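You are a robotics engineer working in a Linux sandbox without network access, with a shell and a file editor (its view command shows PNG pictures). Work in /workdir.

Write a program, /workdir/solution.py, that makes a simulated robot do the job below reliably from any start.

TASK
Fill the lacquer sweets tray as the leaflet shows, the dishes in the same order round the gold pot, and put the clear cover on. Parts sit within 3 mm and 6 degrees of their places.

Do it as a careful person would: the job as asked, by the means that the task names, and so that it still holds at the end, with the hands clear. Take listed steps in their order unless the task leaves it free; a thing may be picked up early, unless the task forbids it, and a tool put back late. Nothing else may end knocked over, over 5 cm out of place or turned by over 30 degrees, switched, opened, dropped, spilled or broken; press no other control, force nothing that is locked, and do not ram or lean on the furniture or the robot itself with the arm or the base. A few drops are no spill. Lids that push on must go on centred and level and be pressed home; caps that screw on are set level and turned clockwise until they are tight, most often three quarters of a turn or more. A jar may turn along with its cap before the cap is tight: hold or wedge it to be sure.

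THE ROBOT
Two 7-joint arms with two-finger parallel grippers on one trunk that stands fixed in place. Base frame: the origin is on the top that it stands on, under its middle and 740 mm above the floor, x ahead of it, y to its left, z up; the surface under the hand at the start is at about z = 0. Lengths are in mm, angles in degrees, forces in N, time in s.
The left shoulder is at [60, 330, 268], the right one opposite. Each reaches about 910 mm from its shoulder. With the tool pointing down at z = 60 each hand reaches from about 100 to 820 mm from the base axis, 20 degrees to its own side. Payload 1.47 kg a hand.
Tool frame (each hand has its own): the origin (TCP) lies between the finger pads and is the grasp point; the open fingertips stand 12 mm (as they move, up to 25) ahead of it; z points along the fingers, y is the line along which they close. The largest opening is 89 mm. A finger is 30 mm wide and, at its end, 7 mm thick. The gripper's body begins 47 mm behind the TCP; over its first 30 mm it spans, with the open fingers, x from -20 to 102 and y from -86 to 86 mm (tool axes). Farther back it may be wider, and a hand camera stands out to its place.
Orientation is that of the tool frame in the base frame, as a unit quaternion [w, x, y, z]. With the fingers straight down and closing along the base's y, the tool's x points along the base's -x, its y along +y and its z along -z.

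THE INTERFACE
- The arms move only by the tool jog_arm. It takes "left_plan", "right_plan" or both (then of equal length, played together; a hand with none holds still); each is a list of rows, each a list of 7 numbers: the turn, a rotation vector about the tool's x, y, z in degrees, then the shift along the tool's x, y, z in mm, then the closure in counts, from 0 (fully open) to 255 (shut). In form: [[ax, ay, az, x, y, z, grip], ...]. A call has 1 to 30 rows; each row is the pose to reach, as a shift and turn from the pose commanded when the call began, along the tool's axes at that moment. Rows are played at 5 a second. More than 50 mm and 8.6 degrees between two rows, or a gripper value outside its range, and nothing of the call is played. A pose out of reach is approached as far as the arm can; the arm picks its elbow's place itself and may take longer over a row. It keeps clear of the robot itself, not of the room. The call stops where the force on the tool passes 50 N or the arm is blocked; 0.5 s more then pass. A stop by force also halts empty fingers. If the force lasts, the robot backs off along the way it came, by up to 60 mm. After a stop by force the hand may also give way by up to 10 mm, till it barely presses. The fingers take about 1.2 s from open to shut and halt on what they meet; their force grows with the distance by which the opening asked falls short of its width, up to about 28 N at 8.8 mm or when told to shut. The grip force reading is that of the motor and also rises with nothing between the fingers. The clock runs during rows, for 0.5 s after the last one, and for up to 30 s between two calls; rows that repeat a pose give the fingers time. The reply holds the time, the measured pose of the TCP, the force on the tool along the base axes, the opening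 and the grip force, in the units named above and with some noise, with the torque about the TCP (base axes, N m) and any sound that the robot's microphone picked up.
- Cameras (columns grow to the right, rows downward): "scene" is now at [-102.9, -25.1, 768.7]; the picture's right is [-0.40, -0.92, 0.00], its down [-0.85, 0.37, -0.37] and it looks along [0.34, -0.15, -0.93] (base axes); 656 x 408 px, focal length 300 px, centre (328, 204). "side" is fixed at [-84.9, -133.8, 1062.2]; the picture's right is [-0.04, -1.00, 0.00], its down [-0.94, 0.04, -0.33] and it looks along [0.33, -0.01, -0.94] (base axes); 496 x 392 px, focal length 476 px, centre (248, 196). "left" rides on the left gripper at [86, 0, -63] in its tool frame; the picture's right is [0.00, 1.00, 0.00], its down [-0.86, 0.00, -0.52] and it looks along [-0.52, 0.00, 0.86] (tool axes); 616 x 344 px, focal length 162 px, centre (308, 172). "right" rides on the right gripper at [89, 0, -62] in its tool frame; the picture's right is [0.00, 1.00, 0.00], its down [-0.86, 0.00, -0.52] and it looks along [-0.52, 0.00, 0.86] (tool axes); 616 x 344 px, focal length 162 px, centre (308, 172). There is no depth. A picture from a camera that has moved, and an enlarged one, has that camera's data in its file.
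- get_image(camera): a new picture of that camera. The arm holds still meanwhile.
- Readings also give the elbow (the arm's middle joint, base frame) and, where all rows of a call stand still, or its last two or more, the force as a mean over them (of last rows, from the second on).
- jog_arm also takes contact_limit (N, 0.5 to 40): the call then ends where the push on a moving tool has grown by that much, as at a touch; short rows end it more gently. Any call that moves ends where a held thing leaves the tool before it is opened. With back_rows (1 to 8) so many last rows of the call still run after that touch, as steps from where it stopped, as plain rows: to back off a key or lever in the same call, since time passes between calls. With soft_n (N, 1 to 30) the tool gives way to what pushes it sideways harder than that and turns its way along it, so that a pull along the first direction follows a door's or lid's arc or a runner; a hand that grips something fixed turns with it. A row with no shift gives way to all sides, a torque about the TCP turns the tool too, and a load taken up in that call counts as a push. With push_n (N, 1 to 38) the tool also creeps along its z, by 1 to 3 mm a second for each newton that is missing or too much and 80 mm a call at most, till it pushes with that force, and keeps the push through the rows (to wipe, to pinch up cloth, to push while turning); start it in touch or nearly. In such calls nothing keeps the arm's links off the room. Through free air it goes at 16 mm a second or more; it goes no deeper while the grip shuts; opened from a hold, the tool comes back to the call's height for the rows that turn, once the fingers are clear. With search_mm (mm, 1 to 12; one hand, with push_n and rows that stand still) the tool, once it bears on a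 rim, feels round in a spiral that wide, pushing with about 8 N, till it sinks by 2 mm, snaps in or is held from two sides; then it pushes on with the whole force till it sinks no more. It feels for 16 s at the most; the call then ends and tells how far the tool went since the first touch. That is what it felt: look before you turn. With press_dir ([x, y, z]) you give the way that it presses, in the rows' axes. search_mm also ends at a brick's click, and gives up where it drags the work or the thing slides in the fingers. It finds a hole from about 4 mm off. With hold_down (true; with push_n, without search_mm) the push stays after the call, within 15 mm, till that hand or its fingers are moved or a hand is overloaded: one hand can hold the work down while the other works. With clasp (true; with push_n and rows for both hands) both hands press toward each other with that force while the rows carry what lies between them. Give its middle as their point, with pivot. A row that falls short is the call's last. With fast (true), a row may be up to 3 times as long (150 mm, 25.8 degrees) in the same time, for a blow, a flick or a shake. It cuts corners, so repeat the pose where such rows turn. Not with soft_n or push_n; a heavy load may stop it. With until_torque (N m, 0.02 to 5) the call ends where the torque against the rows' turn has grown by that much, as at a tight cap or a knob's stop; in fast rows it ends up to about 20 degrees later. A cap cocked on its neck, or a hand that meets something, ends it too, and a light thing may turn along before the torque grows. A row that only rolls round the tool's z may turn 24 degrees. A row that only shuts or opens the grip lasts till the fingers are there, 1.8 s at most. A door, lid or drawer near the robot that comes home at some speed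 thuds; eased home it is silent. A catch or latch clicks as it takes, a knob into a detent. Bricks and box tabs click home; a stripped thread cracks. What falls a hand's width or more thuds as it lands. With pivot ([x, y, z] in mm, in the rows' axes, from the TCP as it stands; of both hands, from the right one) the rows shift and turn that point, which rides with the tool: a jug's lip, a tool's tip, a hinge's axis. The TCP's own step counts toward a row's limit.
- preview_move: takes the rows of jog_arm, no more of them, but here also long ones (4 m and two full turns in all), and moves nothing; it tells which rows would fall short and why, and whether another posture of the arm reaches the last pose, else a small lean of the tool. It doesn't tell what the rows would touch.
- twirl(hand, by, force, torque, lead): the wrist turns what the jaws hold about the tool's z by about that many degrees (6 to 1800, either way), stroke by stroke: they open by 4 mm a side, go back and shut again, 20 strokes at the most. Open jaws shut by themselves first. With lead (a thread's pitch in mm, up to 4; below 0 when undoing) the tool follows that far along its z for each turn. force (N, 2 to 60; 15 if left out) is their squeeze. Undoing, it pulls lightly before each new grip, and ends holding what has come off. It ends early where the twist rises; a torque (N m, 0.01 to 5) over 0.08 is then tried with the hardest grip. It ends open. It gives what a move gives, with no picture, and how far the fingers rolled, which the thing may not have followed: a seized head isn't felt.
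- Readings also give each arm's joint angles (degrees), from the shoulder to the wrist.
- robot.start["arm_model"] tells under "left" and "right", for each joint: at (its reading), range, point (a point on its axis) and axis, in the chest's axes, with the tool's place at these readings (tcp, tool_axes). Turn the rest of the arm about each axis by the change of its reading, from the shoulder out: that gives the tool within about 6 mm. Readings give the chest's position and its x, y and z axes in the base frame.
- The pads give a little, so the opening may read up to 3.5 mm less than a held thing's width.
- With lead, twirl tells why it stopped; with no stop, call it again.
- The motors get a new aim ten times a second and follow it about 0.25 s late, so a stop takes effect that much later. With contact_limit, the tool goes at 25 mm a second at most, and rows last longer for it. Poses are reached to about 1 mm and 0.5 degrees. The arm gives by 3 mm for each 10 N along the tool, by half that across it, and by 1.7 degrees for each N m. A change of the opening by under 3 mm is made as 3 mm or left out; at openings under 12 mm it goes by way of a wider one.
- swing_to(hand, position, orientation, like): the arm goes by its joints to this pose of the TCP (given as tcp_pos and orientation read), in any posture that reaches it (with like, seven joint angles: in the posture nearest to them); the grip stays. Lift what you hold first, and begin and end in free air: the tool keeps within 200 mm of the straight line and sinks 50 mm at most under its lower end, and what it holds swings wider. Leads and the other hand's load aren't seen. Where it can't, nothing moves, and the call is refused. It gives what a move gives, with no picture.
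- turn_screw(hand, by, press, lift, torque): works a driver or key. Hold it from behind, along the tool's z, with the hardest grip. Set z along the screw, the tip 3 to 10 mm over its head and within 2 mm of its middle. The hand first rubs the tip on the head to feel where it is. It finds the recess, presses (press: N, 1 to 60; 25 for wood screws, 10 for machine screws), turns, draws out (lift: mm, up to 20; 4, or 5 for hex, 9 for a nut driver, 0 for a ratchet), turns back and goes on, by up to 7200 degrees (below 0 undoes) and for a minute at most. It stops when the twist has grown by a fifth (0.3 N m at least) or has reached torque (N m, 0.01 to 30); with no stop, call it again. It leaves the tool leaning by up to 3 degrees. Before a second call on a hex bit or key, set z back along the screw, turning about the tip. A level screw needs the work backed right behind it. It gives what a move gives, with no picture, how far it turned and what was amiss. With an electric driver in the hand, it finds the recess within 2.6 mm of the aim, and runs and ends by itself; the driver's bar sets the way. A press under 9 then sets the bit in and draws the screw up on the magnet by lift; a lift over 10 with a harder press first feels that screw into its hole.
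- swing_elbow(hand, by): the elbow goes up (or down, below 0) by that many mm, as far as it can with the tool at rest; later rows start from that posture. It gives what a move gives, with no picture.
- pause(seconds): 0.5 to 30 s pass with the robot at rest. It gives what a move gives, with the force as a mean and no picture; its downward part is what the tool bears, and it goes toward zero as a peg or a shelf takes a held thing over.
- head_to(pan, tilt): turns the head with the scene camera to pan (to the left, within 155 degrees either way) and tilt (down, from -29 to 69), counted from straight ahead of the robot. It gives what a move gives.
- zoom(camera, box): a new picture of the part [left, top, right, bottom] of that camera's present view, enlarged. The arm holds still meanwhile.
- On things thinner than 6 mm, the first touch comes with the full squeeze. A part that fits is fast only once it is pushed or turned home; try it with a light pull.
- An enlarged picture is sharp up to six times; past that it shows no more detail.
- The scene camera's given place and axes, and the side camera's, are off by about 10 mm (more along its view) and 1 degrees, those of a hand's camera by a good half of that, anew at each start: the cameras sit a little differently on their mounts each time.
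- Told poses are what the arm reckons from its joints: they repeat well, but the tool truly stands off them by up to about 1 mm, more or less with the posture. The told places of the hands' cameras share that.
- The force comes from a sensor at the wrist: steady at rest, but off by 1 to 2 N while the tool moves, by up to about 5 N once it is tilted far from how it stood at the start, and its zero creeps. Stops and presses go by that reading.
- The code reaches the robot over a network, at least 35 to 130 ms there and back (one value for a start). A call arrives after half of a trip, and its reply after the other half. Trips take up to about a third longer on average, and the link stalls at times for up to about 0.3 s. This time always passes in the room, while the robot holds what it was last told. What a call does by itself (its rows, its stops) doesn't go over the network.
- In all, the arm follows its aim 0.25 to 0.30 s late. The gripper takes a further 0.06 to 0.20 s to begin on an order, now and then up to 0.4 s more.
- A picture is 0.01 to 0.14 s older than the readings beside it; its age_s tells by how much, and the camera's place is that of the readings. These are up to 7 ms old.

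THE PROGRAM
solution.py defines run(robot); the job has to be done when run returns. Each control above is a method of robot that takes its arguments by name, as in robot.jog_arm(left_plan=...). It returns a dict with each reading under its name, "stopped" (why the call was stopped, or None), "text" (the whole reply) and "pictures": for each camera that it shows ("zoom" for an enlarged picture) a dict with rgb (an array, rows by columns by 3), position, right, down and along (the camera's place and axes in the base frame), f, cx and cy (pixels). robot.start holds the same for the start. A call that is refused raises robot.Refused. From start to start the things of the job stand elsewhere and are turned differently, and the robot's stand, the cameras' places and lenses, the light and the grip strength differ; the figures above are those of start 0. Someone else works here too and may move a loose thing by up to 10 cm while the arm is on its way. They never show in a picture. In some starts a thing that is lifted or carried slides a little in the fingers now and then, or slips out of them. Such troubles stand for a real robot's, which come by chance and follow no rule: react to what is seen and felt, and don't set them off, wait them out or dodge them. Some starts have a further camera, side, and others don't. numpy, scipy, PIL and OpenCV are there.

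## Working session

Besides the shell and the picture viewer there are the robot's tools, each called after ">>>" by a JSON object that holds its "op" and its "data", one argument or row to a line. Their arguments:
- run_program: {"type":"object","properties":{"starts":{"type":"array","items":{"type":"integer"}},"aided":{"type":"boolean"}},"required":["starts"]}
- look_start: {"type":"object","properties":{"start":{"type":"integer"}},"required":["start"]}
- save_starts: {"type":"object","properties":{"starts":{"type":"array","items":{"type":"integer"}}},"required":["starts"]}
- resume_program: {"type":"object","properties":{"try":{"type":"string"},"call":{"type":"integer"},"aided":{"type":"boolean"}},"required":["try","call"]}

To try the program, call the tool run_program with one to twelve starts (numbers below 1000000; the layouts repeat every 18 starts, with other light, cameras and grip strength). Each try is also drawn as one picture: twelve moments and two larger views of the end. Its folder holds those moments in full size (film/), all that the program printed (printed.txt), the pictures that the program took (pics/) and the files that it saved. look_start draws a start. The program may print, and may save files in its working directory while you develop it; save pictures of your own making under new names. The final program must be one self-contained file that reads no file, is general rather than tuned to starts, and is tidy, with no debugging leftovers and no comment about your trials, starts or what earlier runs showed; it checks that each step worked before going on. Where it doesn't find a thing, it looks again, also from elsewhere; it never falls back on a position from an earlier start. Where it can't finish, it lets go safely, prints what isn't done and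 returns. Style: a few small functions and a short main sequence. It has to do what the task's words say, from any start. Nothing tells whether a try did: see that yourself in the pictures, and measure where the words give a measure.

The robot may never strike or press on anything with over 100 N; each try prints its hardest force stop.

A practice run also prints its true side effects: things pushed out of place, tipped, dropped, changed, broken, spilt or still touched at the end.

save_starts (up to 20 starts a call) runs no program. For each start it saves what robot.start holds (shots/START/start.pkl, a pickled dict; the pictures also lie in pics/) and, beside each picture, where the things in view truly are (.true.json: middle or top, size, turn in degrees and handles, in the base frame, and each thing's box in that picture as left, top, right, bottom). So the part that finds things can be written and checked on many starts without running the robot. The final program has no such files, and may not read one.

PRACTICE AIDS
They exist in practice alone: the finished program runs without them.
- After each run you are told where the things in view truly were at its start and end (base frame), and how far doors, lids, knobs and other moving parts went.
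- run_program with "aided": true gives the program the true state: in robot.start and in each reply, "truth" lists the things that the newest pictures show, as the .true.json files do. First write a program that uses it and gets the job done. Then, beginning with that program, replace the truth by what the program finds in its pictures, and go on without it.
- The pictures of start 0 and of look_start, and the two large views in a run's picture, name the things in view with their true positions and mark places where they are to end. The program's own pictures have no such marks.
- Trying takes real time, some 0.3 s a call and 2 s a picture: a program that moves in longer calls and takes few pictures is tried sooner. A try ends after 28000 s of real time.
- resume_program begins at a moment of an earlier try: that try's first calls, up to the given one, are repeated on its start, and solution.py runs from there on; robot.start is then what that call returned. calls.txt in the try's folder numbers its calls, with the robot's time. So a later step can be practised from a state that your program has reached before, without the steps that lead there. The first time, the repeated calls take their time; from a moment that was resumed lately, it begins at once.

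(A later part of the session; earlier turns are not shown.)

>>> {"op": "run_program", "data": {
  "starts": [108,109,110,111,112,113]
}}

```text
start 108: the program ran to its end; ended at 613 s after 312 calls; force stops 0; side effects: none; picture: runs/029_start108/film.png
truly, at the start (base frame, mm): lacquer sweets tray middle [324.0, -183.0, 13.0], turned -81.0 degrees; red date dish middle [366.0, 199.0, 18.0], turned -172.0 degrees; white melon seed dish middle [279.0, 201.0, 18.0], turned 4.0 degrees; green pumpkin seed dish middle [485.0, 116.0, 18.0], turned -169.0 degrees; orange kumquat dish middle [31.0, 200.0, 18.0], turned -103.0 degrees; blue lotus seed dish middle [452.0, 9.0, 18.0], turned 11.0 degrees; pink peanut dish middle [305.0, -4.0, 18.0], turned 179.0 degrees; yellow walnut dish middle [147.0, 19.0, 18.0], turned 130.0 degrees; purple raisin dish middle [272.0, 92.0, 18.0], turned -72.0 degrees; gold candy pot middle [473.0, 232.0, 28.0], turned -4.0 degrees; clear cover middle [253.0, -481.0, 37.0], turned 17.0 degrees; leaflet middle [608.0, -153.0, 133.0], turned -90.0 degrees; battery candle middle [380.0, 335.0, 37.0], turned 90.0 degrees; brass thumb nut middle [260.0, 355.0, 9.0], turned 90.0 degrees; brass thumb nut middle [260.0, 420.0, 9.0], turned 90.0 degrees; lantern roof middle [405.0, 480.0, 30.0], turned -95.0 degrees
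truly, at the end (base frame, mm): lacquer sweets tray middle [324.0, -183.0, 13.0], turned -81.0 degrees; red date dish middle [367.0, -125.0, 24.0], turned 54.0 degrees; white melon seed dish middle [312.0, -112.0, 24.0], turned 99.0 degrees; green pumpkin seed dish middle [266.0, -141.0, 24.0], turned 144.0 degrees; orange kumquat dish middle [254.0, -195.0, 24.0], turned -170.0 degrees; blue lotus seed dish middle [283.0, -241.0, 24.0], turned -126.0 degrees; pink peanut dish middle [336.0, -255.0, 24.0], turned -81.0 degrees; yellow walnut dish middle [383.0, -225.0, 24.0], turned -36.0 degrees; purple raisin dish middle [396.0, -172.0, 24.0], turned 9.0 degrees; gold candy pot middle [325.0, -183.0, 34.0], turned -35.0 degrees; clear cover middle [323.0, -183.0, 53.0], turned 99.0 degrees; lantern base middle [330.0, 700.0, 76.0], turned -90.0 degrees; brass thumb nut middle [260.0, 550.0, 9.0], turned 90.0 degrees; brass thumb nut middle [260.0, 485.0, 9.0], turned 90.0 degrees; lantern roof middle [405.0, 480.0, 30.0], turned -95.0 degrees; leaflet middle [613.0, 680.0, 133.0], turned -90.0 degrees
The cover: it does not show in its seat. Looking for it again.

start 109: the program ran to its end; ended at 509 s after 270 calls; force stops 0; side effects: none; picture: runs/029_start109/film.png
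truly, at the start (base frame, mm): lacquer sweets tray middle [294.0, -275.0, 13.0], turned -84.0 degrees; red date dish middle [333.0, 132.0, 18.0], turned 178.0 degrees; white melon seed dish middle [166.0, 212.0, 18.0], turned -97.0 degrees; green pumpkin seed dish middle [443.0, 22.0, 18.0], turned 160.0 degrees; orange kumquat dish middle [145.0, 110.0, 18.0], turned -128.0 degrees; blue lotus seed dish middle [459.0, -80.0, 18.0], turned -5.0 degrees; pink peanut dish middle [296.0, -93.0, 18.0], turned 170.0 degrees; yellow walnut dish middle [243.0, 95.0, 18.0], turned 12.0 degrees; purple raisin dish middle [337.0, 5.0, 18.0], turned 2.0 degrees; gold candy pot middle [551.0, 50.0, 28.0], turned -12.0 degrees; clear cover middle [359.0, -559.0, 37.0], turned 94.0 degrees; leaflet middle [607.0, -253.0, 133.0], turned -88.0 degrees; battery candle middle [380.0, 235.0, 37.0], turned 90.0 degrees
truly, at the end (base frame, mm): lacquer sweets tray middle [294.0, -275.0, 13.0], turned -84.0 degrees; red date dish middle [350.0, -321.0, 24.0], turned -39.0 degrees; white melon seed dish middle [366.0, -267.0, 24.0], turned 6.0 degrees; green pumpkin seed dish middle [340.0, -219.0, 24.0], turned 51.0 degrees; orange kumquat dish middle [286.0, -204.0, 24.0], turned 95.0 degrees; blue lotus seed dish middle [238.0, -229.0, 24.0], turned 141.0 degrees; pink peanut dish middle [223.0, -282.0, 24.0], turned -174.0 degrees; yellow walnut dish middle [249.0, -332.0, 24.0], turned -129.0 degrees; purple raisin dish middle [302.0, -347.0, 24.0], turned -84.0 degrees; gold candy pot middle [294.0, -275.0, 34.0], turned 7.0 degrees; clear cover middle [294.0, -275.0, 53.0], turned 141.0 degrees; lantern base middle [330.0, 600.0, 76.0], turned -90.0 degrees; red lantern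 pane middle [327.0, 820.0, 67.0], turned -90.0 degrees; red lantern pane middle [267.0, 820.0, 67.0], turned -90.0 degrees; yellow lantern pane middle [387.0, 820.0, 67.0], turned -90.0 degrees; yellow lantern pane middle [447.0, 820.0, 67.0], turned -90.0 degrees

start 110: the program ran to its end; ended at 475 s after 257 calls; force stops 0; side effects: none; picture: runs/029_start110/film.png
truly, at the start (base frame, mm): lacquer sweets tray middle [384.0, -268.0, 13.0], turned -91.0 degrees; red date dish middle [276.0, 99.0, 18.0], turned 39.0 degrees; white melon seed dish middle [399.0, 116.0, 18.0], turned -66.0 degrees; green pumpkin seed dish middle [493.0, 28.0, 18.0], turned -179.0 degrees; orange kumquat dish middle [250.0, -30.0, 18.0], turned 173.0 degrees; blue lotus seed dish middle [457.0, -65.0, 18.0], turned -3.0 degrees; pink peanut dish middle [90.0, -159.0, 18.0], turned 20.0 degrees; yellow walnut dish middle [140.0, -30.0, 18.0], turned 82.0 degrees; purple raisin dish middle [357.0, -52.0, 18.0], turned -92.0 degrees; gold candy pot middle [535.0, 193.0, 28.0], turned 114.0 degrees; clear cover middle [312.0, -593.0, 37.0], turned -76.0 degrees; leaflet middle [611.0, -260.0, 133.0], turned -89.0 degrees; battery candle middle [380.0, 235.0, 37.0], turned 90.0 degrees; brass thumb nut middle [260.0, 255.0, 9.0], turned 90.0 degrees
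truly, at the end (base frame, mm): lacquer sweets tray middle [384.0, -268.0, 13.0], turned -91.0 degrees; red date dish middle [433.0, -320.0, 24.0], turned -47.0 degrees; white melon seed dish middle [457.0, -268.0, 24.0], turned -1.0 degrees; green pumpkin seed dish middle [436.0, -217.0, 24.0], turned 44.0 degrees; orange kumquat dish middle [387.0, -195.0, 24.0], turned 89.0 degrees; blue lotus seed dish middle [334.0, -215.0, 24.0], turned 134.0 degrees; pink peanut dish middle [312.0, -267.0, 24.0], turned 179.0 degrees; yellow walnut dish middle [333.0, -318.0, 24.0], turned -136.0 degrees; purple raisin dish middle [383.0, -340.0, 24.0], turned -91.0 degrees; gold candy pot middle [384.0, -268.0, 34.0], turned 89.0 degrees; clear cover middle [385.0, -267.0, 53.0], turned -46.0 degrees; lantern base middle [330.0, 600.0, 76.0], turned -90.0 degrees; brass thumb nut middle [260.0, 450.0, 9.0], turned 90.0 degrees; leaflet middle [613.0, 580.0, 133.0], turned -90.0 degrees; brass thumb nut middle [260.0, 385.0, 9.0], turned 90.0 degrees; lantern roof middle [405.0, 380.0, 30.0], turned -95.0 degrees

start 111: the program ran to its end; ended at 594 s after 301 calls; force stops 0; side effects: none; picture: runs/029_start111/film.png
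truly, at the start (base frame, mm): lacquer sweets tray middle [253.0, -127.0, 13.0], turned -79.0 degrees; red date dish middle [258.0, 165.0, 18.0], turned -6.0 degrees; white melon seed dish middle [441.0, 363.0, 18.0], turned -130.0 degrees; green pumpkin seed dish middle [402.0, 205.0, 18.0], turned -89.0 degrees; orange kumquat dish middle [373.0, 99.0, 18.0], turned 97.0 degrees; blue lotus seed dish middle [265.0, 351.0, 18.0], turned 177.0 degrees; pink peanut dish middle [263.0, 259.0, 18.0], turned 99.0 degrees; yellow walnut dish middle [72.0, 218.0, 18.0], turned -145.0 degrees; purple raisin dish middle [97.0, 111.0, 18.0], turned -1.0 degrees; gold candy pot middle [517.0, 212.0, 28.0], turned -27.0 degrees; clear cover middle [272.0, -440.0, 37.0], turned -113.0 degrees; leaflet middle [547.0, -125.0, 133.0], turned -94.0 degrees; battery candle middle [330.0, 385.0, 37.0], turned 90.0 degrees; brass thumb nut middle [210.0, 405.0, 9.0], turned 90.0 degrees
truly, at the end (base frame, mm): lacquer sweets tray middle [253.0, -127.0, 13.0], turned -79.0 degrees; red date dish middle [267.0, -198.0, 24.0], turned -78.0 degrees; white melon seed dish middle [313.0, -167.0, 24.0], turned -34.0 degrees; green pumpkin seed dish middle [324.0, -114.0, 24.0], turned 11.0 degrees; orange kumquat dish middle [292.0, -68.0, 24.0], turned 56.0 degrees; blue lotus seed dish middle [239.0, -57.0, 24.0], turned 101.0 degrees; pink peanut dish middle [193.0, -87.0, 24.0], turned 146.0 degrees; yellow walnut dish middle [183.0, -141.0, 24.0], turned -168.0 degrees; purple raisin dish middle [213.0, -187.0, 24.0], turned -124.0 degrees; gold candy pot middle [252.0, -127.0, 34.0], turned 56.0 degrees; clear cover middle [254.0, -128.0, 53.0], turned -34.0 degrees; lantern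 roof middle [355.0, 530.0, 30.0], turned -95.0 degrees; brass thumb nut middle [210.0, 600.0, 9.0], turned 90.0 degrees; lantern base middle [280.0, 750.0, 76.0], turned -90.0 degrees; brass thumb nut middle [210.0, 535.0, 9.0], turned 90.0 degrees; leaflet middle [564.0, 730.0, 133.0], turned -90.0 degrees

start 112: the program ran to its end; ended at 788 s after 393 calls; force stops 0; side effects: none; picture: runs/029_start112/film.png
truly, at the start (base frame, mm): lacquer sweets tray middle [267.0, -108.0, 13.0], turned -150.0 degrees; red date dish middle [68.0, 118.0, 18.0], turned 165.0 degrees; white melon seed dish middle [165.0, 280.0, 18.0], turned -28.0 degrees; green pumpkin seed dish middle [468.0, 268.0, 18.0], turned -169.0 degrees; orange kumquat dish middle [253.0, 104.0, 18.0], turned 12.0 degrees; blue lotus seed dish middle [446.0, 129.0, 18.0], turned -10.0 degrees; pink peanut dish middle [341.0, 143.0, 18.0], turned 178.0 degrees; yellow walnut dish middle [306.0, 365.0, 18.0], turned -83.0 degrees; purple raisin dish middle [360.0, 274.0, 18.0], turned -84.0 degrees; gold candy pot middle [611.0, 361.0, 28.0], turned -162.0 degrees; clear cover middle [437.0, -435.0, 37.0], turned -61.0 degrees; leaflet middle [608.0, -20.0, 133.0], turned -87.0 degrees; battery candle middle [380.0, 435.0, 37.0], turned 90.0 degrees; brass thumb nut middle [260.0, 455.0, 9.0], turned 90.0 degrees
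truly, at the end (base frame, mm): lacquer sweets tray middle [267.0, -108.0, 13.0], turned -150.0 degrees; red date dish middle [337.0, -128.0, 24.0], turned -15.0 degrees; white melon seed dish middle [331.0, -74.0, 24.0], turned 30.0 degrees; green pumpkin seed dish middle [287.0, -39.0, 24.0], turned 75.0 degrees; orange kumquat dish middle [231.0, -47.0, 24.0], turned 120.0 degrees; blue lotus seed dish middle [199.0, -89.0, 24.0], turned 164.0 degrees; pink peanut dish middle [206.0, -145.0, 24.0], turned -150.0 degrees; yellow walnut dish middle [249.0, -178.0, 24.0], turned -105.0 degrees; purple raisin dish middle [303.0, -171.0, 24.0], turned -60.0 degrees; gold candy pot middle [268.0, -109.0, 34.0], turned 164.0 degrees; clear cover middle [268.0, -108.0, 53.0], turned -16.0 degrees; brass thumb nut middle [260.0, 650.0, 9.0], turned 90.0 degrees; brass thumb nut middle [260.0, 585.0, 9.0], turned 90.0 degrees; lantern roof middle [405.0, 580.0, 30.0], turned -95.0 degrees; brass thumb nut middle [260.0, 520.0, 9.0], turned 90.0 degrees; battery candle middle [380.0, 435.0, 37.0], turned 90.0 degrees
The orange dish: the left arm did not get to its goal: stopped in row 5 (left hand): the held thing left the tool; the commanded pose is now the measured one. Looking for it again.
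The green dish: the left arm did not get to its goal: stopped in row 5 (left hand): the held thing left the tool; the commanded pose is now the measured one. Looking for it again.
The white dish: the right arm did not get to its goal: stopped in row 11 (right hand): the held thing left the tool; the commanded pose is now the measured one. Looking for it again.
The purple dish: it is not where it was. Looking for it again.

start 113: the program ran to its end; ended at 586 s after 309 calls; force stops 0; side effects: none; picture: runs/029_start113/film.png
truly, at the start (base frame, mm): lacquer sweets tray middle [335.0, -108.0, 13.0], turned -101.0 degrees; red date dish middle [375.0, 359.0, 18.0], turned -89.0 degrees; white melon seed dish middle [182.0, 313.0, 18.0], turned 176.0 degrees; green pumpkin seed dish middle [443.0, 200.0, 18.0], turned -180.0 degrees; orange kumquat dish middle [139.0, 2.0, 18.0], turned -30.0 degrees; blue lotus seed dish middle [461.0, 87.0, 18.0], turned 1.0 degrees; pink peanut dish middle [338.0, 130.0, 18.0], turned -157.0 degrees; yellow walnut dish middle [283.0, 236.0, 18.0], turned -14.0 degrees; purple raisin dish middle [161.0, 110.0, 18.0], turned -21.0 degrees; gold candy pot middle [509.0, 415.0, 28.0], turned -122.0 degrees; clear cover middle [332.0, -440.0, 37.0], turned 38.0 degrees; leaflet middle [617.0, -79.0, 133.0], turned -90.0 degrees; battery candle middle [380.0, 435.0, 37.0], turned 90.0 degrees; brass thumb nut middle [260.0, 455.0, 9.0], turned 90.0 degrees
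truly, at the end (base frame, mm): lacquer sweets tray middle [336.0, -108.0, 13.0], turned -100.0 degrees; red date dish middle [294.0, -49.0, 24.0], turned 125.0 degrees; white melon seed dish middle [266.0, -95.0, 24.0], turned 170.0 degrees; green pumpkin seed dish middle [278.0, -148.0, 24.0], turned -146.0 degrees; orange kumquat dish middle [323.0, -178.0, 24.0], turned -100.0 degrees; blue lotus seed dish middle [376.0, -167.0, 24.0], turned -56.0 degrees; pink peanut dish middle [407.0, -120.0, 24.0], turned -10.0 degrees; yellow walnut dish middle [396.0, -68.0, 24.0], turned 35.0 degrees; purple raisin dish middle [349.0, -37.0, 24.0], turned 80.0 degrees; gold candy pot middle [336.0, -108.0, 34.0], turned 170.0 degrees; clear cover middle [336.0, -109.0, 53.0], turned 34.0 degrees; brass thumb nut middle [260.0, 585.0, 9.0], turned 90.0 degrees; lantern roof middle [405.0, 580.0, 30.0], turned -95.0 degrees; brass thumb nut middle [260.0, 520.0, 9.0], turned 90.0 degrees; battery candle middle [380.0, 435.0, 37.0], turned 90.0 degrees; lantern base middle [330.0, 800.0, 76.0], turned -90.0 degrees
The cover: it does not show in its seat. Looking for it again.
```

```bash
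cd /workdir && cmp solution.py tmp/final_1.py && echo same && wc -l solution.py
```

```text
same
1142 solution.py
```

>>> {"op": "run_program", "data": {
  "starts": [114,115,116,117,118,119]
}}

```text
start 114: the program ran to its end; ended at 578 s after 289 calls; force stops 0; side effects: none; picture: runs/030_start114/film.png
truly, at the start (base frame, mm): lacquer sweets tray middle [260.0, -258.0, 13.0], turned -95.0 degrees; red date dish middle [55.0, 191.0, 18.0], turned 1.0 degrees; white melon seed dish middle [334.0, 196.0, 18.0], turned -158.0 degrees; green pumpkin seed dish middle [409.0, 60.0, 18.0], turned 179.0 degrees; orange kumquat dish middle [228.0, -54.0, 18.0], turned -2.0 degrees; blue lotus seed dish middle [323.0, -57.0, 18.0], turned 16.0 degrees; pink peanut dish middle [129.0, -63.0, 18.0], turned -162.0 degrees; yellow walnut dish middle [107.0, 50.0, 18.0], turned 173.0 degrees; purple raisin dish middle [269.0, 50.0, 18.0], turned 47.0 degrees; gold candy pot middle [438.0, 176.0, 28.0], turned -87.0 degrees; clear cover middle [173.0, -557.0, 37.0], turned 135.0 degrees; leaflet middle [555.0, -203.0, 133.0], turned -92.0 degrees
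truly, at the end (base frame, mm): lacquer sweets tray middle [262.0, -258.0, 13.0], turned -94.0 degrees; red date dish middle [190.0, -252.0, 24.0], turned 176.0 degrees; white melon seed dish middle [208.0, -305.0, 24.0], turned -139.0 degrees; green pumpkin seed dish middle [257.0, -330.0, 24.0], turned -94.0 degrees; orange kumquat dish middle [309.0, -312.0, 24.0], turned -48.0 degrees; blue lotus seed dish middle [334.0, -264.0, 24.0], turned -4.0 degrees; pink peanut dish middle [316.0, -211.0, 24.0], turned 41.0 degrees; yellow walnut dish middle [267.0, -187.0, 24.0], turned 86.0 degrees; purple raisin dish middle [216.0, -203.0, 24.0], turned 131.0 degrees; gold candy pot middle [262.0, -257.0, 34.0], turned -4.0 degrees; clear cover middle [263.0, -258.0, 53.0], turned -4.0 degrees; lantern base middle [280.0, 650.0, 76.0], turned -90.0 degrees; leaflet middle [564.0, 630.0, 133.0], turned -90.0 degrees; brass thumb nut middle [210.0, 500.0, 9.0], turned 90.0 degrees; lantern roof middle [355.0, 430.0, 30.0], turned -95.0 degrees; brass thumb nut middle [210.0, 435.0, 9.0], turned 90.0 degrees

start 115: the program ran to its end; ended at 542 s after 275 calls; force stops 0; side effects: none; picture: runs/030_start115/film.png
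truly, at the start (base frame, mm): lacquer sweets tray middle [321.0, -174.0, 13.0], turned -95.0 degrees; red date dish middle [348.0, 203.0, 18.0], turned 117.0 degrees; white melon seed dish middle [93.0, -96.0, 18.0], turned -74.0 degrees; green pumpkin seed dish middle [523.0, 184.0, 18.0], turned 24.0 degrees; orange kumquat dish middle [215.0, 3.0, 18.0], turned -13.0 degrees; blue lotus seed dish middle [447.0, 63.0, 18.0], turned -11.0 degrees; pink peanut dish middle [347.0, 8.0, 18.0], turned 7.0 degrees; yellow walnut dish middle [194.0, 108.0, 18.0], turned -166.0 degrees; purple raisin dish middle [102.0, 132.0, 18.0], turned 167.0 degrees; gold candy pot middle [464.0, 287.0, 28.0], turned 179.0 degrees; clear cover middle [286.0, -492.0, 37.0], turned -112.0 degrees; leaflet middle [612.0, -153.0, 133.0], turned -91.0 degrees; battery candle middle [380.0, 335.0, 37.0], turned 90.0 degrees
truly, at the end (base frame, mm): lacquer sweets tray middle [321.0, -174.0, 13.0], turned -95.0 degrees; red date dish middle [249.0, -166.0, 24.0], turned 175.0 degrees; white melon seed dish middle [266.0, -219.0, 24.0], turned -140.0 degrees; green pumpkin seed dish middle [315.0, -245.0, 24.0], turned -95.0 degrees; orange kumquat dish middle [367.0, -229.0, 24.0], turned -50.0 degrees; blue lotus seed dish middle [393.0, -181.0, 24.0], turned -5.0 degrees; pink peanut dish middle [377.0, -128.0, 24.0], turned 39.0 degrees; yellow walnut dish middle [327.0, -102.0, 24.0], turned 85.0 degrees; purple raisin dish middle [275.0, -118.0, 24.0], turned 129.0 degrees; gold candy pot middle [321.0, -174.0, 34.0], turned 129.0 degrees; clear cover middle [322.0, -173.0, 53.0], turned 84.0 degrees; lantern base middle [330.0, 700.0, 76.0], turned -90.0 degrees; brass thumb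 nut middle [260.0, 550.0, 9.0], turned 90.0 degrees; brass thumb nut middle [260.0, 485.0, 9.0], turned 90.0 degrees; lantern roof middle [405.0, 480.0, 30.0], turned -95.0 degrees; leaflet middle [613.0, 680.0, 133.0], turned -90.0 degrees
The pink dish: it does not show in its seat. Looking for it again.

start 116: the program ran to its end; ended at 497 s after 260 calls; force stops 0; side effects: none; picture: runs/030_start116/film.png
truly, at the start (base frame, mm): lacquer sweets tray middle [322.0, -270.0, 13.0], turned -84.0 degrees; red date dish middle [298.0, 186.0, 18.0], turned 103.0 degrees; white melon seed dish middle [168.0, 161.0, 18.0], turned 90.0 degrees; green pumpkin seed dish middle [524.0, 41.0, 18.0], turned -74.0 degrees; orange kumquat dish middle [247.0, -100.0, 18.0], turned 83.0 degrees; blue lotus seed dish middle [449.0, -56.0, 18.0], turned -2.0 degrees; pink peanut dish middle [359.0, -93.0, 18.0], turned 177.0 degrees; yellow walnut dish middle [196.0, 65.0, 18.0], turned 113.0 degrees; purple raisin dish middle [304.0, 34.0, 18.0], turned -2.0 degrees; gold candy pot middle [517.0, 146.0, 28.0], turned 90.0 degrees; clear cover middle [199.0, -541.0, 37.0], turned -163.0 degrees; leaflet middle [601.0, -263.0, 133.0], turned -87.0 degrees; battery candle middle [380.0, 235.0, 37.0], turned 90.0 degrees; brass thumb nut middle [260.0, 255.0, 9.0], turned 90.0 degrees
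truly, at the end (base frame, mm): lacquer sweets tray middle [323.0, -270.0, 13.0], turned -84.0 degrees; red date dish middle [267.0, -224.0, 24.0], turned 141.0 degrees; white melon seed dish middle [252.0, -277.0, 24.0], turned -174.0 degrees; green pumpkin seed dish middle [278.0, -327.0, 24.0], turned -129.0 degrees; orange kumquat dish middle [331.0, -342.0, 24.0], turned -84.0 degrees; blue lotus seed dish middle [379.0, -315.0, 24.0], turned -39.0 degrees; pink peanut dish middle [394.0, -261.0, 24.0], turned 6.0 degrees; yellow walnut dish middle [369.0, -214.0, 24.0], turned 51.0 degrees; purple raisin dish middle [315.0, -198.0, 24.0], turned 96.0 degrees; gold candy pot middle [323.0, -270.0, 34.0], turned 6.0 degrees; clear cover middle [323.0, -270.0, 53.0], turned -84.0 degrees; lantern base middle [330.0, 600.0, 76.0], turned -90.0 degrees; brass thumb nut middle [260.0, 450.0, 9.0], turned 90.0 degrees; leaflet middle [613.0, 580.0, 133.0], turned -90.0 degrees; brass thumb nut middle [260.0, 385.0, 9.0], turned 90.0 degrees; pine parts board middle [355.0, 865.0, 15.0], turned -90.0 degrees

start 117: the program ran to its end; ended at 567 s after 285 calls; force stops 0; side effects: none; picture: runs/030_start117/film.png
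truly, at the start (base frame, mm): lacquer sweets tray middle [327.0, -225.0, 13.0], turned 49.0 degrees; red date dish middle [372.0, 224.0, 18.0], turned -118.0 degrees; white melon seed dish middle [147.0, 208.0, 18.0], turned 97.0 degrees; green pumpkin seed dish middle [527.0, 75.0, 18.0], turned -81.0 degrees; orange kumquat dish middle [261.0, -13.0, 18.0], turned -9.0 degrees; blue lotus seed dish middle [121.0, 32.0, 18.0], turned -124.0 degrees; pink peanut dish middle [355.0, 13.0, 18.0], turned -173.0 degrees; yellow walnut dish middle [253.0, 117.0, 18.0], turned 169.0 degrees; purple raisin dish middle [431.0, 117.0, 18.0], turned -171.0 degrees; gold candy pot middle [623.0, 248.0, 28.0], turned 123.0 degrees; clear cover middle [201.0, -528.0, 37.0], turned -165.0 degrees; leaflet middle [598.0, -217.0, 133.0], turned -90.0 degrees; battery candle middle [380.0, 335.0, 37.0], turned 90.0 degrees; brass thumb nut middle [260.0, 355.0, 9.0], turned 90.0 degrees
truly, at the end (base frame, mm): lacquer sweets tray middle [327.0, -225.0, 13.0], turned 48.0 degrees; red date dish middle [381.0, -272.0, 24.0], turned -42.0 degrees; white melon seed dish middle [399.0, -221.0, 24.0], turned 3.0 degrees; green pumpkin seed dish middle [374.0, -170.0, 24.0], turned 48.0 degrees; orange kumquat dish middle [323.0, -153.0, 24.0], turned 93.0 degrees; blue lotus seed dish middle [273.0, -178.0, 24.0], turned 138.0 degrees; pink peanut dish middle [255.0, -229.0, 24.0], turned -177.0 degrees; yellow walnut dish middle [278.0, -278.0, 24.0], turned -132.0 degrees; purple raisin dish middle [332.0, -296.0, 24.0], turned -87.0 degrees; gold candy pot middle [326.0, -225.0, 34.0], turned 48.0 degrees; clear cover middle [327.0, -224.0, 53.0], turned -87.0 degrees; lantern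 base middle [330.0, 700.0, 76.0], turned -90.0 degrees; lantern roof middle [405.0, 480.0, 30.0], turned -95.0 degrees; leaflet middle [614.0, 680.0, 133.0], turned -90.0 degrees; battery candle middle [380.0, 335.0, 37.0], turned 90.0 degrees; brass thumb nut middle [260.0, 355.0, 9.0], turned 90.0 degrees
The white dish: the hand does not get down to it. Looking for it again.

start 118: the program ran to its end; ended at 499 s after 272 calls; force stops 0; side effects: none; picture: runs/030_start118/film.png
truly, at the start (base frame, mm): lacquer sweets tray middle [357.0, -264.0, 13.0], turned -91.0 degrees; red date dish middle [467.0, 172.0, 18.0], turned -49.0 degrees; white melon seed dish middle [117.0, -89.0, 18.0], turned 51.0 degrees; green pumpkin seed dish middle [495.0, 36.0, 18.0], turned -166.0 degrees; orange kumquat dish middle [247.0, -8.0, 18.0], turned 152.0 degrees; blue lotus seed dish middle [473.0, -86.0, 18.0], turned -2.0 degrees; pink peanut dish middle [385.0, -73.0, 18.0], turned 179.0 degrees; yellow walnut dish middle [241.0, 155.0, 18.0], turned 97.0 degrees; purple raisin dish middle [394.0, 31.0, 18.0], turned 21.0 degrees; gold candy pot middle [636.0, 54.0, 28.0], turned 50.0 degrees; clear cover middle [208.0, -567.0, 37.0], turned -74.0 degrees; leaflet middle [614.0, -265.0, 133.0], turned -90.0 degrees; battery candle middle [380.0, 235.0, 37.0], turned 90.0 degrees
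truly, at the end (base frame, mm): lacquer sweets tray middle [357.0, -265.0, 13.0], turned -91.0 degrees; red date dish middle [409.0, -215.0, 24.0], turned 43.0 degrees; white melon seed dish middle [359.0, -192.0, 24.0], turned 89.0 degrees; green pumpkin seed dish middle [309.0, -212.0, 24.0], turned 134.0 degrees; orange kumquat dish middle [285.0, -262.0, 24.0], turned 178.0 degrees; blue lotus seed dish middle [304.0, -313.0, 24.0], turned -136.0 degrees; pink peanut dish middle [356.0, -336.0, 24.0], turned -92.0 degrees; yellow walnut dish middle [406.0, -317.0, 24.0], turned -47.0 degrees; purple raisin dish middle [429.0, -267.0, 24.0], turned -2.0 degrees; gold candy pot middle [357.0, -264.0, 34.0], turned 178.0 degrees; clear cover middle [357.0, -264.0, 53.0], turned 133.0 degrees; lantern base middle [330.0, 600.0, 76.0], turned -90.0 degrees; brass thumb nut middle [260.0, 450.0, 9.0], turned 90.0 degrees; leaflet middle [613.0, 580.0, 133.0], turned -90.0 degrees; brass thumb nut middle [260.0, 385.0, 9.0], turned 90.0 degrees; lantern roof middle [405.0, 380.0, 30.0], turned -95.0 degrees
The orange dish: it is not between the fingers. Looking for it again.

start 119: the program ran to its end; ended at 621 s after 305 calls; force stops 0; side effects: none; picture: runs/030_start119/film.png
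truly, at the start (base frame, mm): lacquer sweets tray middle [296.0, -255.0, 13.0], turned -21.0 degrees; red date dish middle [306.0, 156.0, 18.0], turned 63.0 degrees; white melon seed dish middle [114.0, 165.0, 18.0], turned -98.0 degrees; green pumpkin seed dish middle [559.0, 249.0, 18.0], turned -94.0 degrees; orange kumquat dish middle [198.0, -49.0, 18.0], turned 8.0 degrees; blue lotus seed dish middle [376.0, -46.0, 18.0], turned -138.0 degrees; pink peanut dish middle [493.0, 40.0, 18.0], turned 104.0 degrees; yellow walnut dish middle [101.0, -5.0, 18.0], turned 170.0 degrees; purple raisin dish middle [192.0, 53.0, 18.0], turned 2.0 degrees; gold candy pot middle [482.0, 150.0, 28.0], turned -81.0 degrees; clear cover middle [178.0, -581.0, 37.0], turned 122.0 degrees; leaflet middle [555.0, -234.0, 133.0], turned -92.0 degrees; battery candle middle [330.0, 285.0, 37.0], turned 90.0 degrees
truly, at the end (base frame, mm): lacquer sweets tray middle [295.0, -254.0, 13.0], turned -21.0 degrees; red date dish middle [363.0, -281.0, 24.0], turned -21.0 degrees; white melon seed dish middle [362.0, -225.0, 24.0], turned 24.0 degrees; green pumpkin seed dish middle [321.0, -187.0, 24.0], turned 68.0 degrees; orange kumquat dish middle [267.0, -188.0, 24.0], turned 113.0 degrees; blue lotus seed dish middle [228.0, -227.0, 24.0], turned 159.0 degrees; pink peanut dish middle [230.0, -283.0, 24.0], turned -156.0 degrees; yellow walnut dish middle [270.0, -321.0, 24.0], turned -111.0 degrees; purple raisin dish middle [325.0, -320.0, 24.0], turned -66.0 degrees; gold candy pot middle [296.0, -254.0, 34.0], turned -111.0 degrees; clear cover middle [296.0, -254.0, 53.0], turned -22.0 degrees; lantern base middle [280.0, 650.0, 76.0], turned -90.0 degrees; leaflet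 middle [564.0, 630.0, 133.0], turned -90.0 degrees; lantern roof middle [355.0, 430.0, 30.0], turned -95.0 degrees; brass thumb nut middle [210.0, 370.0, 9.0], turned 90.0 degrees
```

```bash
cd /workdir && cmp solution.py tmp/final_1.py && echo same; ls runs/030_start117 runs/029_start112; for d in runs/029_start* runs/030_start*; do echo "== $d"; cat $d/printed.txt | cut -c1-200; done
cat > tmp/chk30.py <<'E'
import numpy as np
# tray, red, white, green, orange, blue, pink, yellow, purple, pot, cover
R={114:[(262,-258,-94),(190,-252,176),(208,-305,-139),(257,-330,-94),(309,-312,-48),(334,-264,-4),(316,-211,41),(267,-187,86),(216,-203,131),(262,-257,-4),(263,-258,-4)],
115:[(321,-174,-95),(249,-166,175),(266,-219,-140),(315,-245,-95),(367,-229,-50),(393,-181,-5),(377,-128,39),(327,-102,85),(275,-118,129),(321,-174,129),(322,-173,84)],
116:[(323,-270,-84),(267,-224,141),(252,-277,-174),(278,-327,-129),(331,-342,-84),(379,-315,-39),(394,-261,6),(369,-214,51),(315,-198,96),(323,-270,6),(323,-270,-84)],
117:[(327,-225,48),(381,-272,-42),(399,-221,3),(374,-170,48),(323,-153,93),(273,-178,138),(255,-229,-177),(278,-278,-132),(332,-296,-87),(326,-225,48),(327,-224,-87)],
118:[(357,-265,-91),(409,-215,43),(359,-192,89),(309,-212,134),(285,-262,178),(304,-313,-136),(356,-336,-92),(406,-317,-47),(429,-267,-2),(357,-264,178),(357,-264,133)],
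119:[(295,-254,-21),(363,-281,-21),(362,-225,24),(321,-187,68),(267,-188,113),(228,-227,159),(230,-283,-156),(270,-321,-111),(325,-320,-66),(296,-254,-111),(296,-254,-22)]}
names='red white green orange blue pink yellow purple'.split()
order='orange green white red purple yellow pink blue'.split()
w=lambda a,p:(a+p/2)%p-p/2
for s,r in R.items():
    t=np.array(r[0],float);D=dict(zip(names,map(np.array,r[1:9])))
    a0=t[2]+45*round((D['orange'][2]-t[2])/45);e=[];g=[]
    for k,n in enumerate(order):
        a=a0-45*k;p=t[:2]+72*np.array([np.cos(np.radians(a)),np.sin(np.radians(a))])
        e.append(np.hypot(*(D[n][:2]-p)));g.append(abs(w(D[n][2]-a,360)))
    for q in r[9:]:
        e.append(np.hypot(q[0]-t[0],q[1]-t[1]));g.append(abs(w(q[2]-t[2],45)))
    print(s,'worst mm %.1f worst deg %.0f'%(max(e),max(g)))
E
python3 tmp/chk30.py
```

```text
same
runs/029_start112:
calls.txt
film
film.png
pics
printed.txt
solution.py

runs/030_start117:
calls.txt
film
film.png
pics
printed.txt
solution.py
== runs/029_start108
The cover: it does not show in its seat. Looking for it again.
== runs/029_start109
== runs/029_start110
== runs/029_start111
== runs/029_start112
The orange dish: the left arm did not get to its goal: stopped in row 5 (left hand): the held thing left the tool; the commanded pose is now the measured one. Looking for it again.
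The green dish: the left arm did not get to its goal: stopped in row 5 (left hand): the held thing left the tool; the commanded pose is now the measured one. Looking for it again.
The white dish: the right arm did not get to its goal: stopped in row 11 (right hand): the held thing left the tool; the commanded pose is now the measured one. Looking for it again.
The purple dish: it is not where it was. Looking for it again.
== runs/029_start113
The cover: it does not show in its seat. Looking for it again.
== runs/030_start114
== runs/030_start115
The pink dish: it does not show in its seat. Looking for it again.
== runs/030_start116
== runs/030_start117
The white dish: the hand does not get down to it. Looking for it again.
== runs/030_start118
The orange dish: it is not between the fingers. Looking for it again.
== runs/030_start119
114 worst mm 1.4 worst deg 1
115 worst mm 1.7 worst deg 1
116 worst mm 1.6 worst deg 0
117 worst mm 1.9 worst deg 0
118 worst mm 2.3 worst deg 1
119 worst mm 1.4 worst deg 1
```

View /workdir/runs/030_start117/film.png

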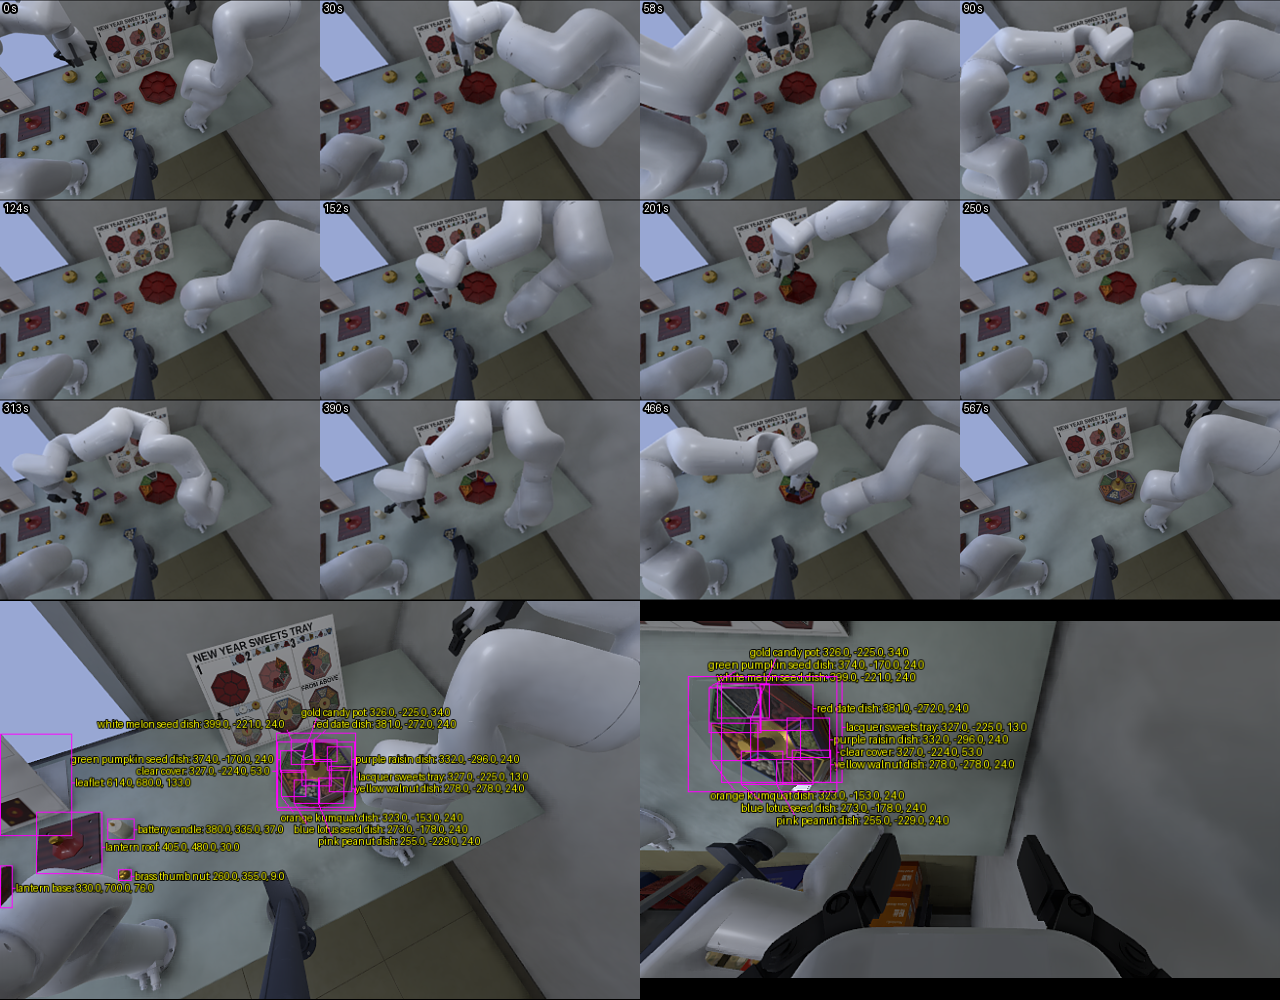

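```bash
cd /workdir && cmp solution.py runs/030_start119/solution.py && cmp solution.py runs/029_start108/solution.py && echo "same file as tried"; grep -nE "^(import|from) " solution.py; grep -nE "truth|pickle|imwrite|np\.(load|save)|[^_a-z.]open\(|debug|trial" solution.py; sed -n '/^def run/,$p' solution.py; grep -n -iE "leaflet" solution.py; for s in 117 118; do echo "== $s"; grep -niE "stopped|touch|thud" runs/030_start$s/calls.txt | cut -c1-220 | head -8; done
```

```text
same file as tried
7:from collections import namedtuple
8:from contextlib import suppress
9:from itertools import product
11:import cv2
12:import numpy as np
13:from numpy.linalg import inv, norm
14:from scipy.ndimage import gaussian_filter1d, maximum_filter, maximum_filter1d
15:from scipy.optimize import least_squares
16:from scipy.spatial import ConvexHull
17:from scipy.spatial.transform import Rotation
def run(robot):
    table = Table(robot)
    try:
        for arm in table.left, table.right:
            arm.go(raised(arm.pose, HIGH - arm.pose[2]))
        calibrate(table, table.right)
        calibrate(table, table.left)
        find_leaflet(table)
        find_parts(table)
        choose_first_slot(table)
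        for part in table.parts:
            put_in(table, part)
    except Trouble as trouble:
        print(f"Not in place: {', '.join(part.name for part in table.parts if not part.seated)} ({trouble})")
    with suppress(Trouble):
        table.arm.grip(OPEN)
        table.park()
1:"""Fill the lacquer sweets tray as its leaflet shows, and put the clear cover on.
241:# The leaflet's dishes, clockwise from above, with the tints of their rims and fillings.
338:def leaflet_shape():
354:TRAY, LEAFLET, POST = tray_shape(), leaflet_shape(), post_shape()
614:        self.tray, self.leaflet = Thing("tray", TRAY, LACQUER), Thing("leaflet", LEAFLET)
623:        things = self.tray, self.leaflet, self.post, *self.parts
643:        """The nearest spot in the lane between the arms' bases and the leaflet, where the hand may turn."""
742:def find_leaflet(table):
748:        for score, place in detect(view, LEAFLET.sketch, [x + 200, y], 200, range(-12, 13, 3), 6):
749:            if score > LEAFLET.least:
750:                table.leaflet.frame = place
752:    raise Trouble("the leaflet is not to be seen")
766:            if score > 0.7 * shape.least and min(table.tray.gap(rough[:3, 3]), table.leaflet.gap(rough[:3, 3])) > 10:
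889:    room, leaflet = table.room(points, but=part), table.leaflet.gap(points)
890:    if room < 1 or leaflet < 3:
892:    return strain + 100 / room + 1000 / leaflet + 0.1 * norm(moved(hand, [100, 0, 0])[:2] - table.centre)
912:    """The route between two poses, if the hand passes the leaflet on it."""
916:    return waypoints[1:] if table.leaflet.gap(points) > 3 else None
1133:        find_leaflet(table)
== 117
== 118
```

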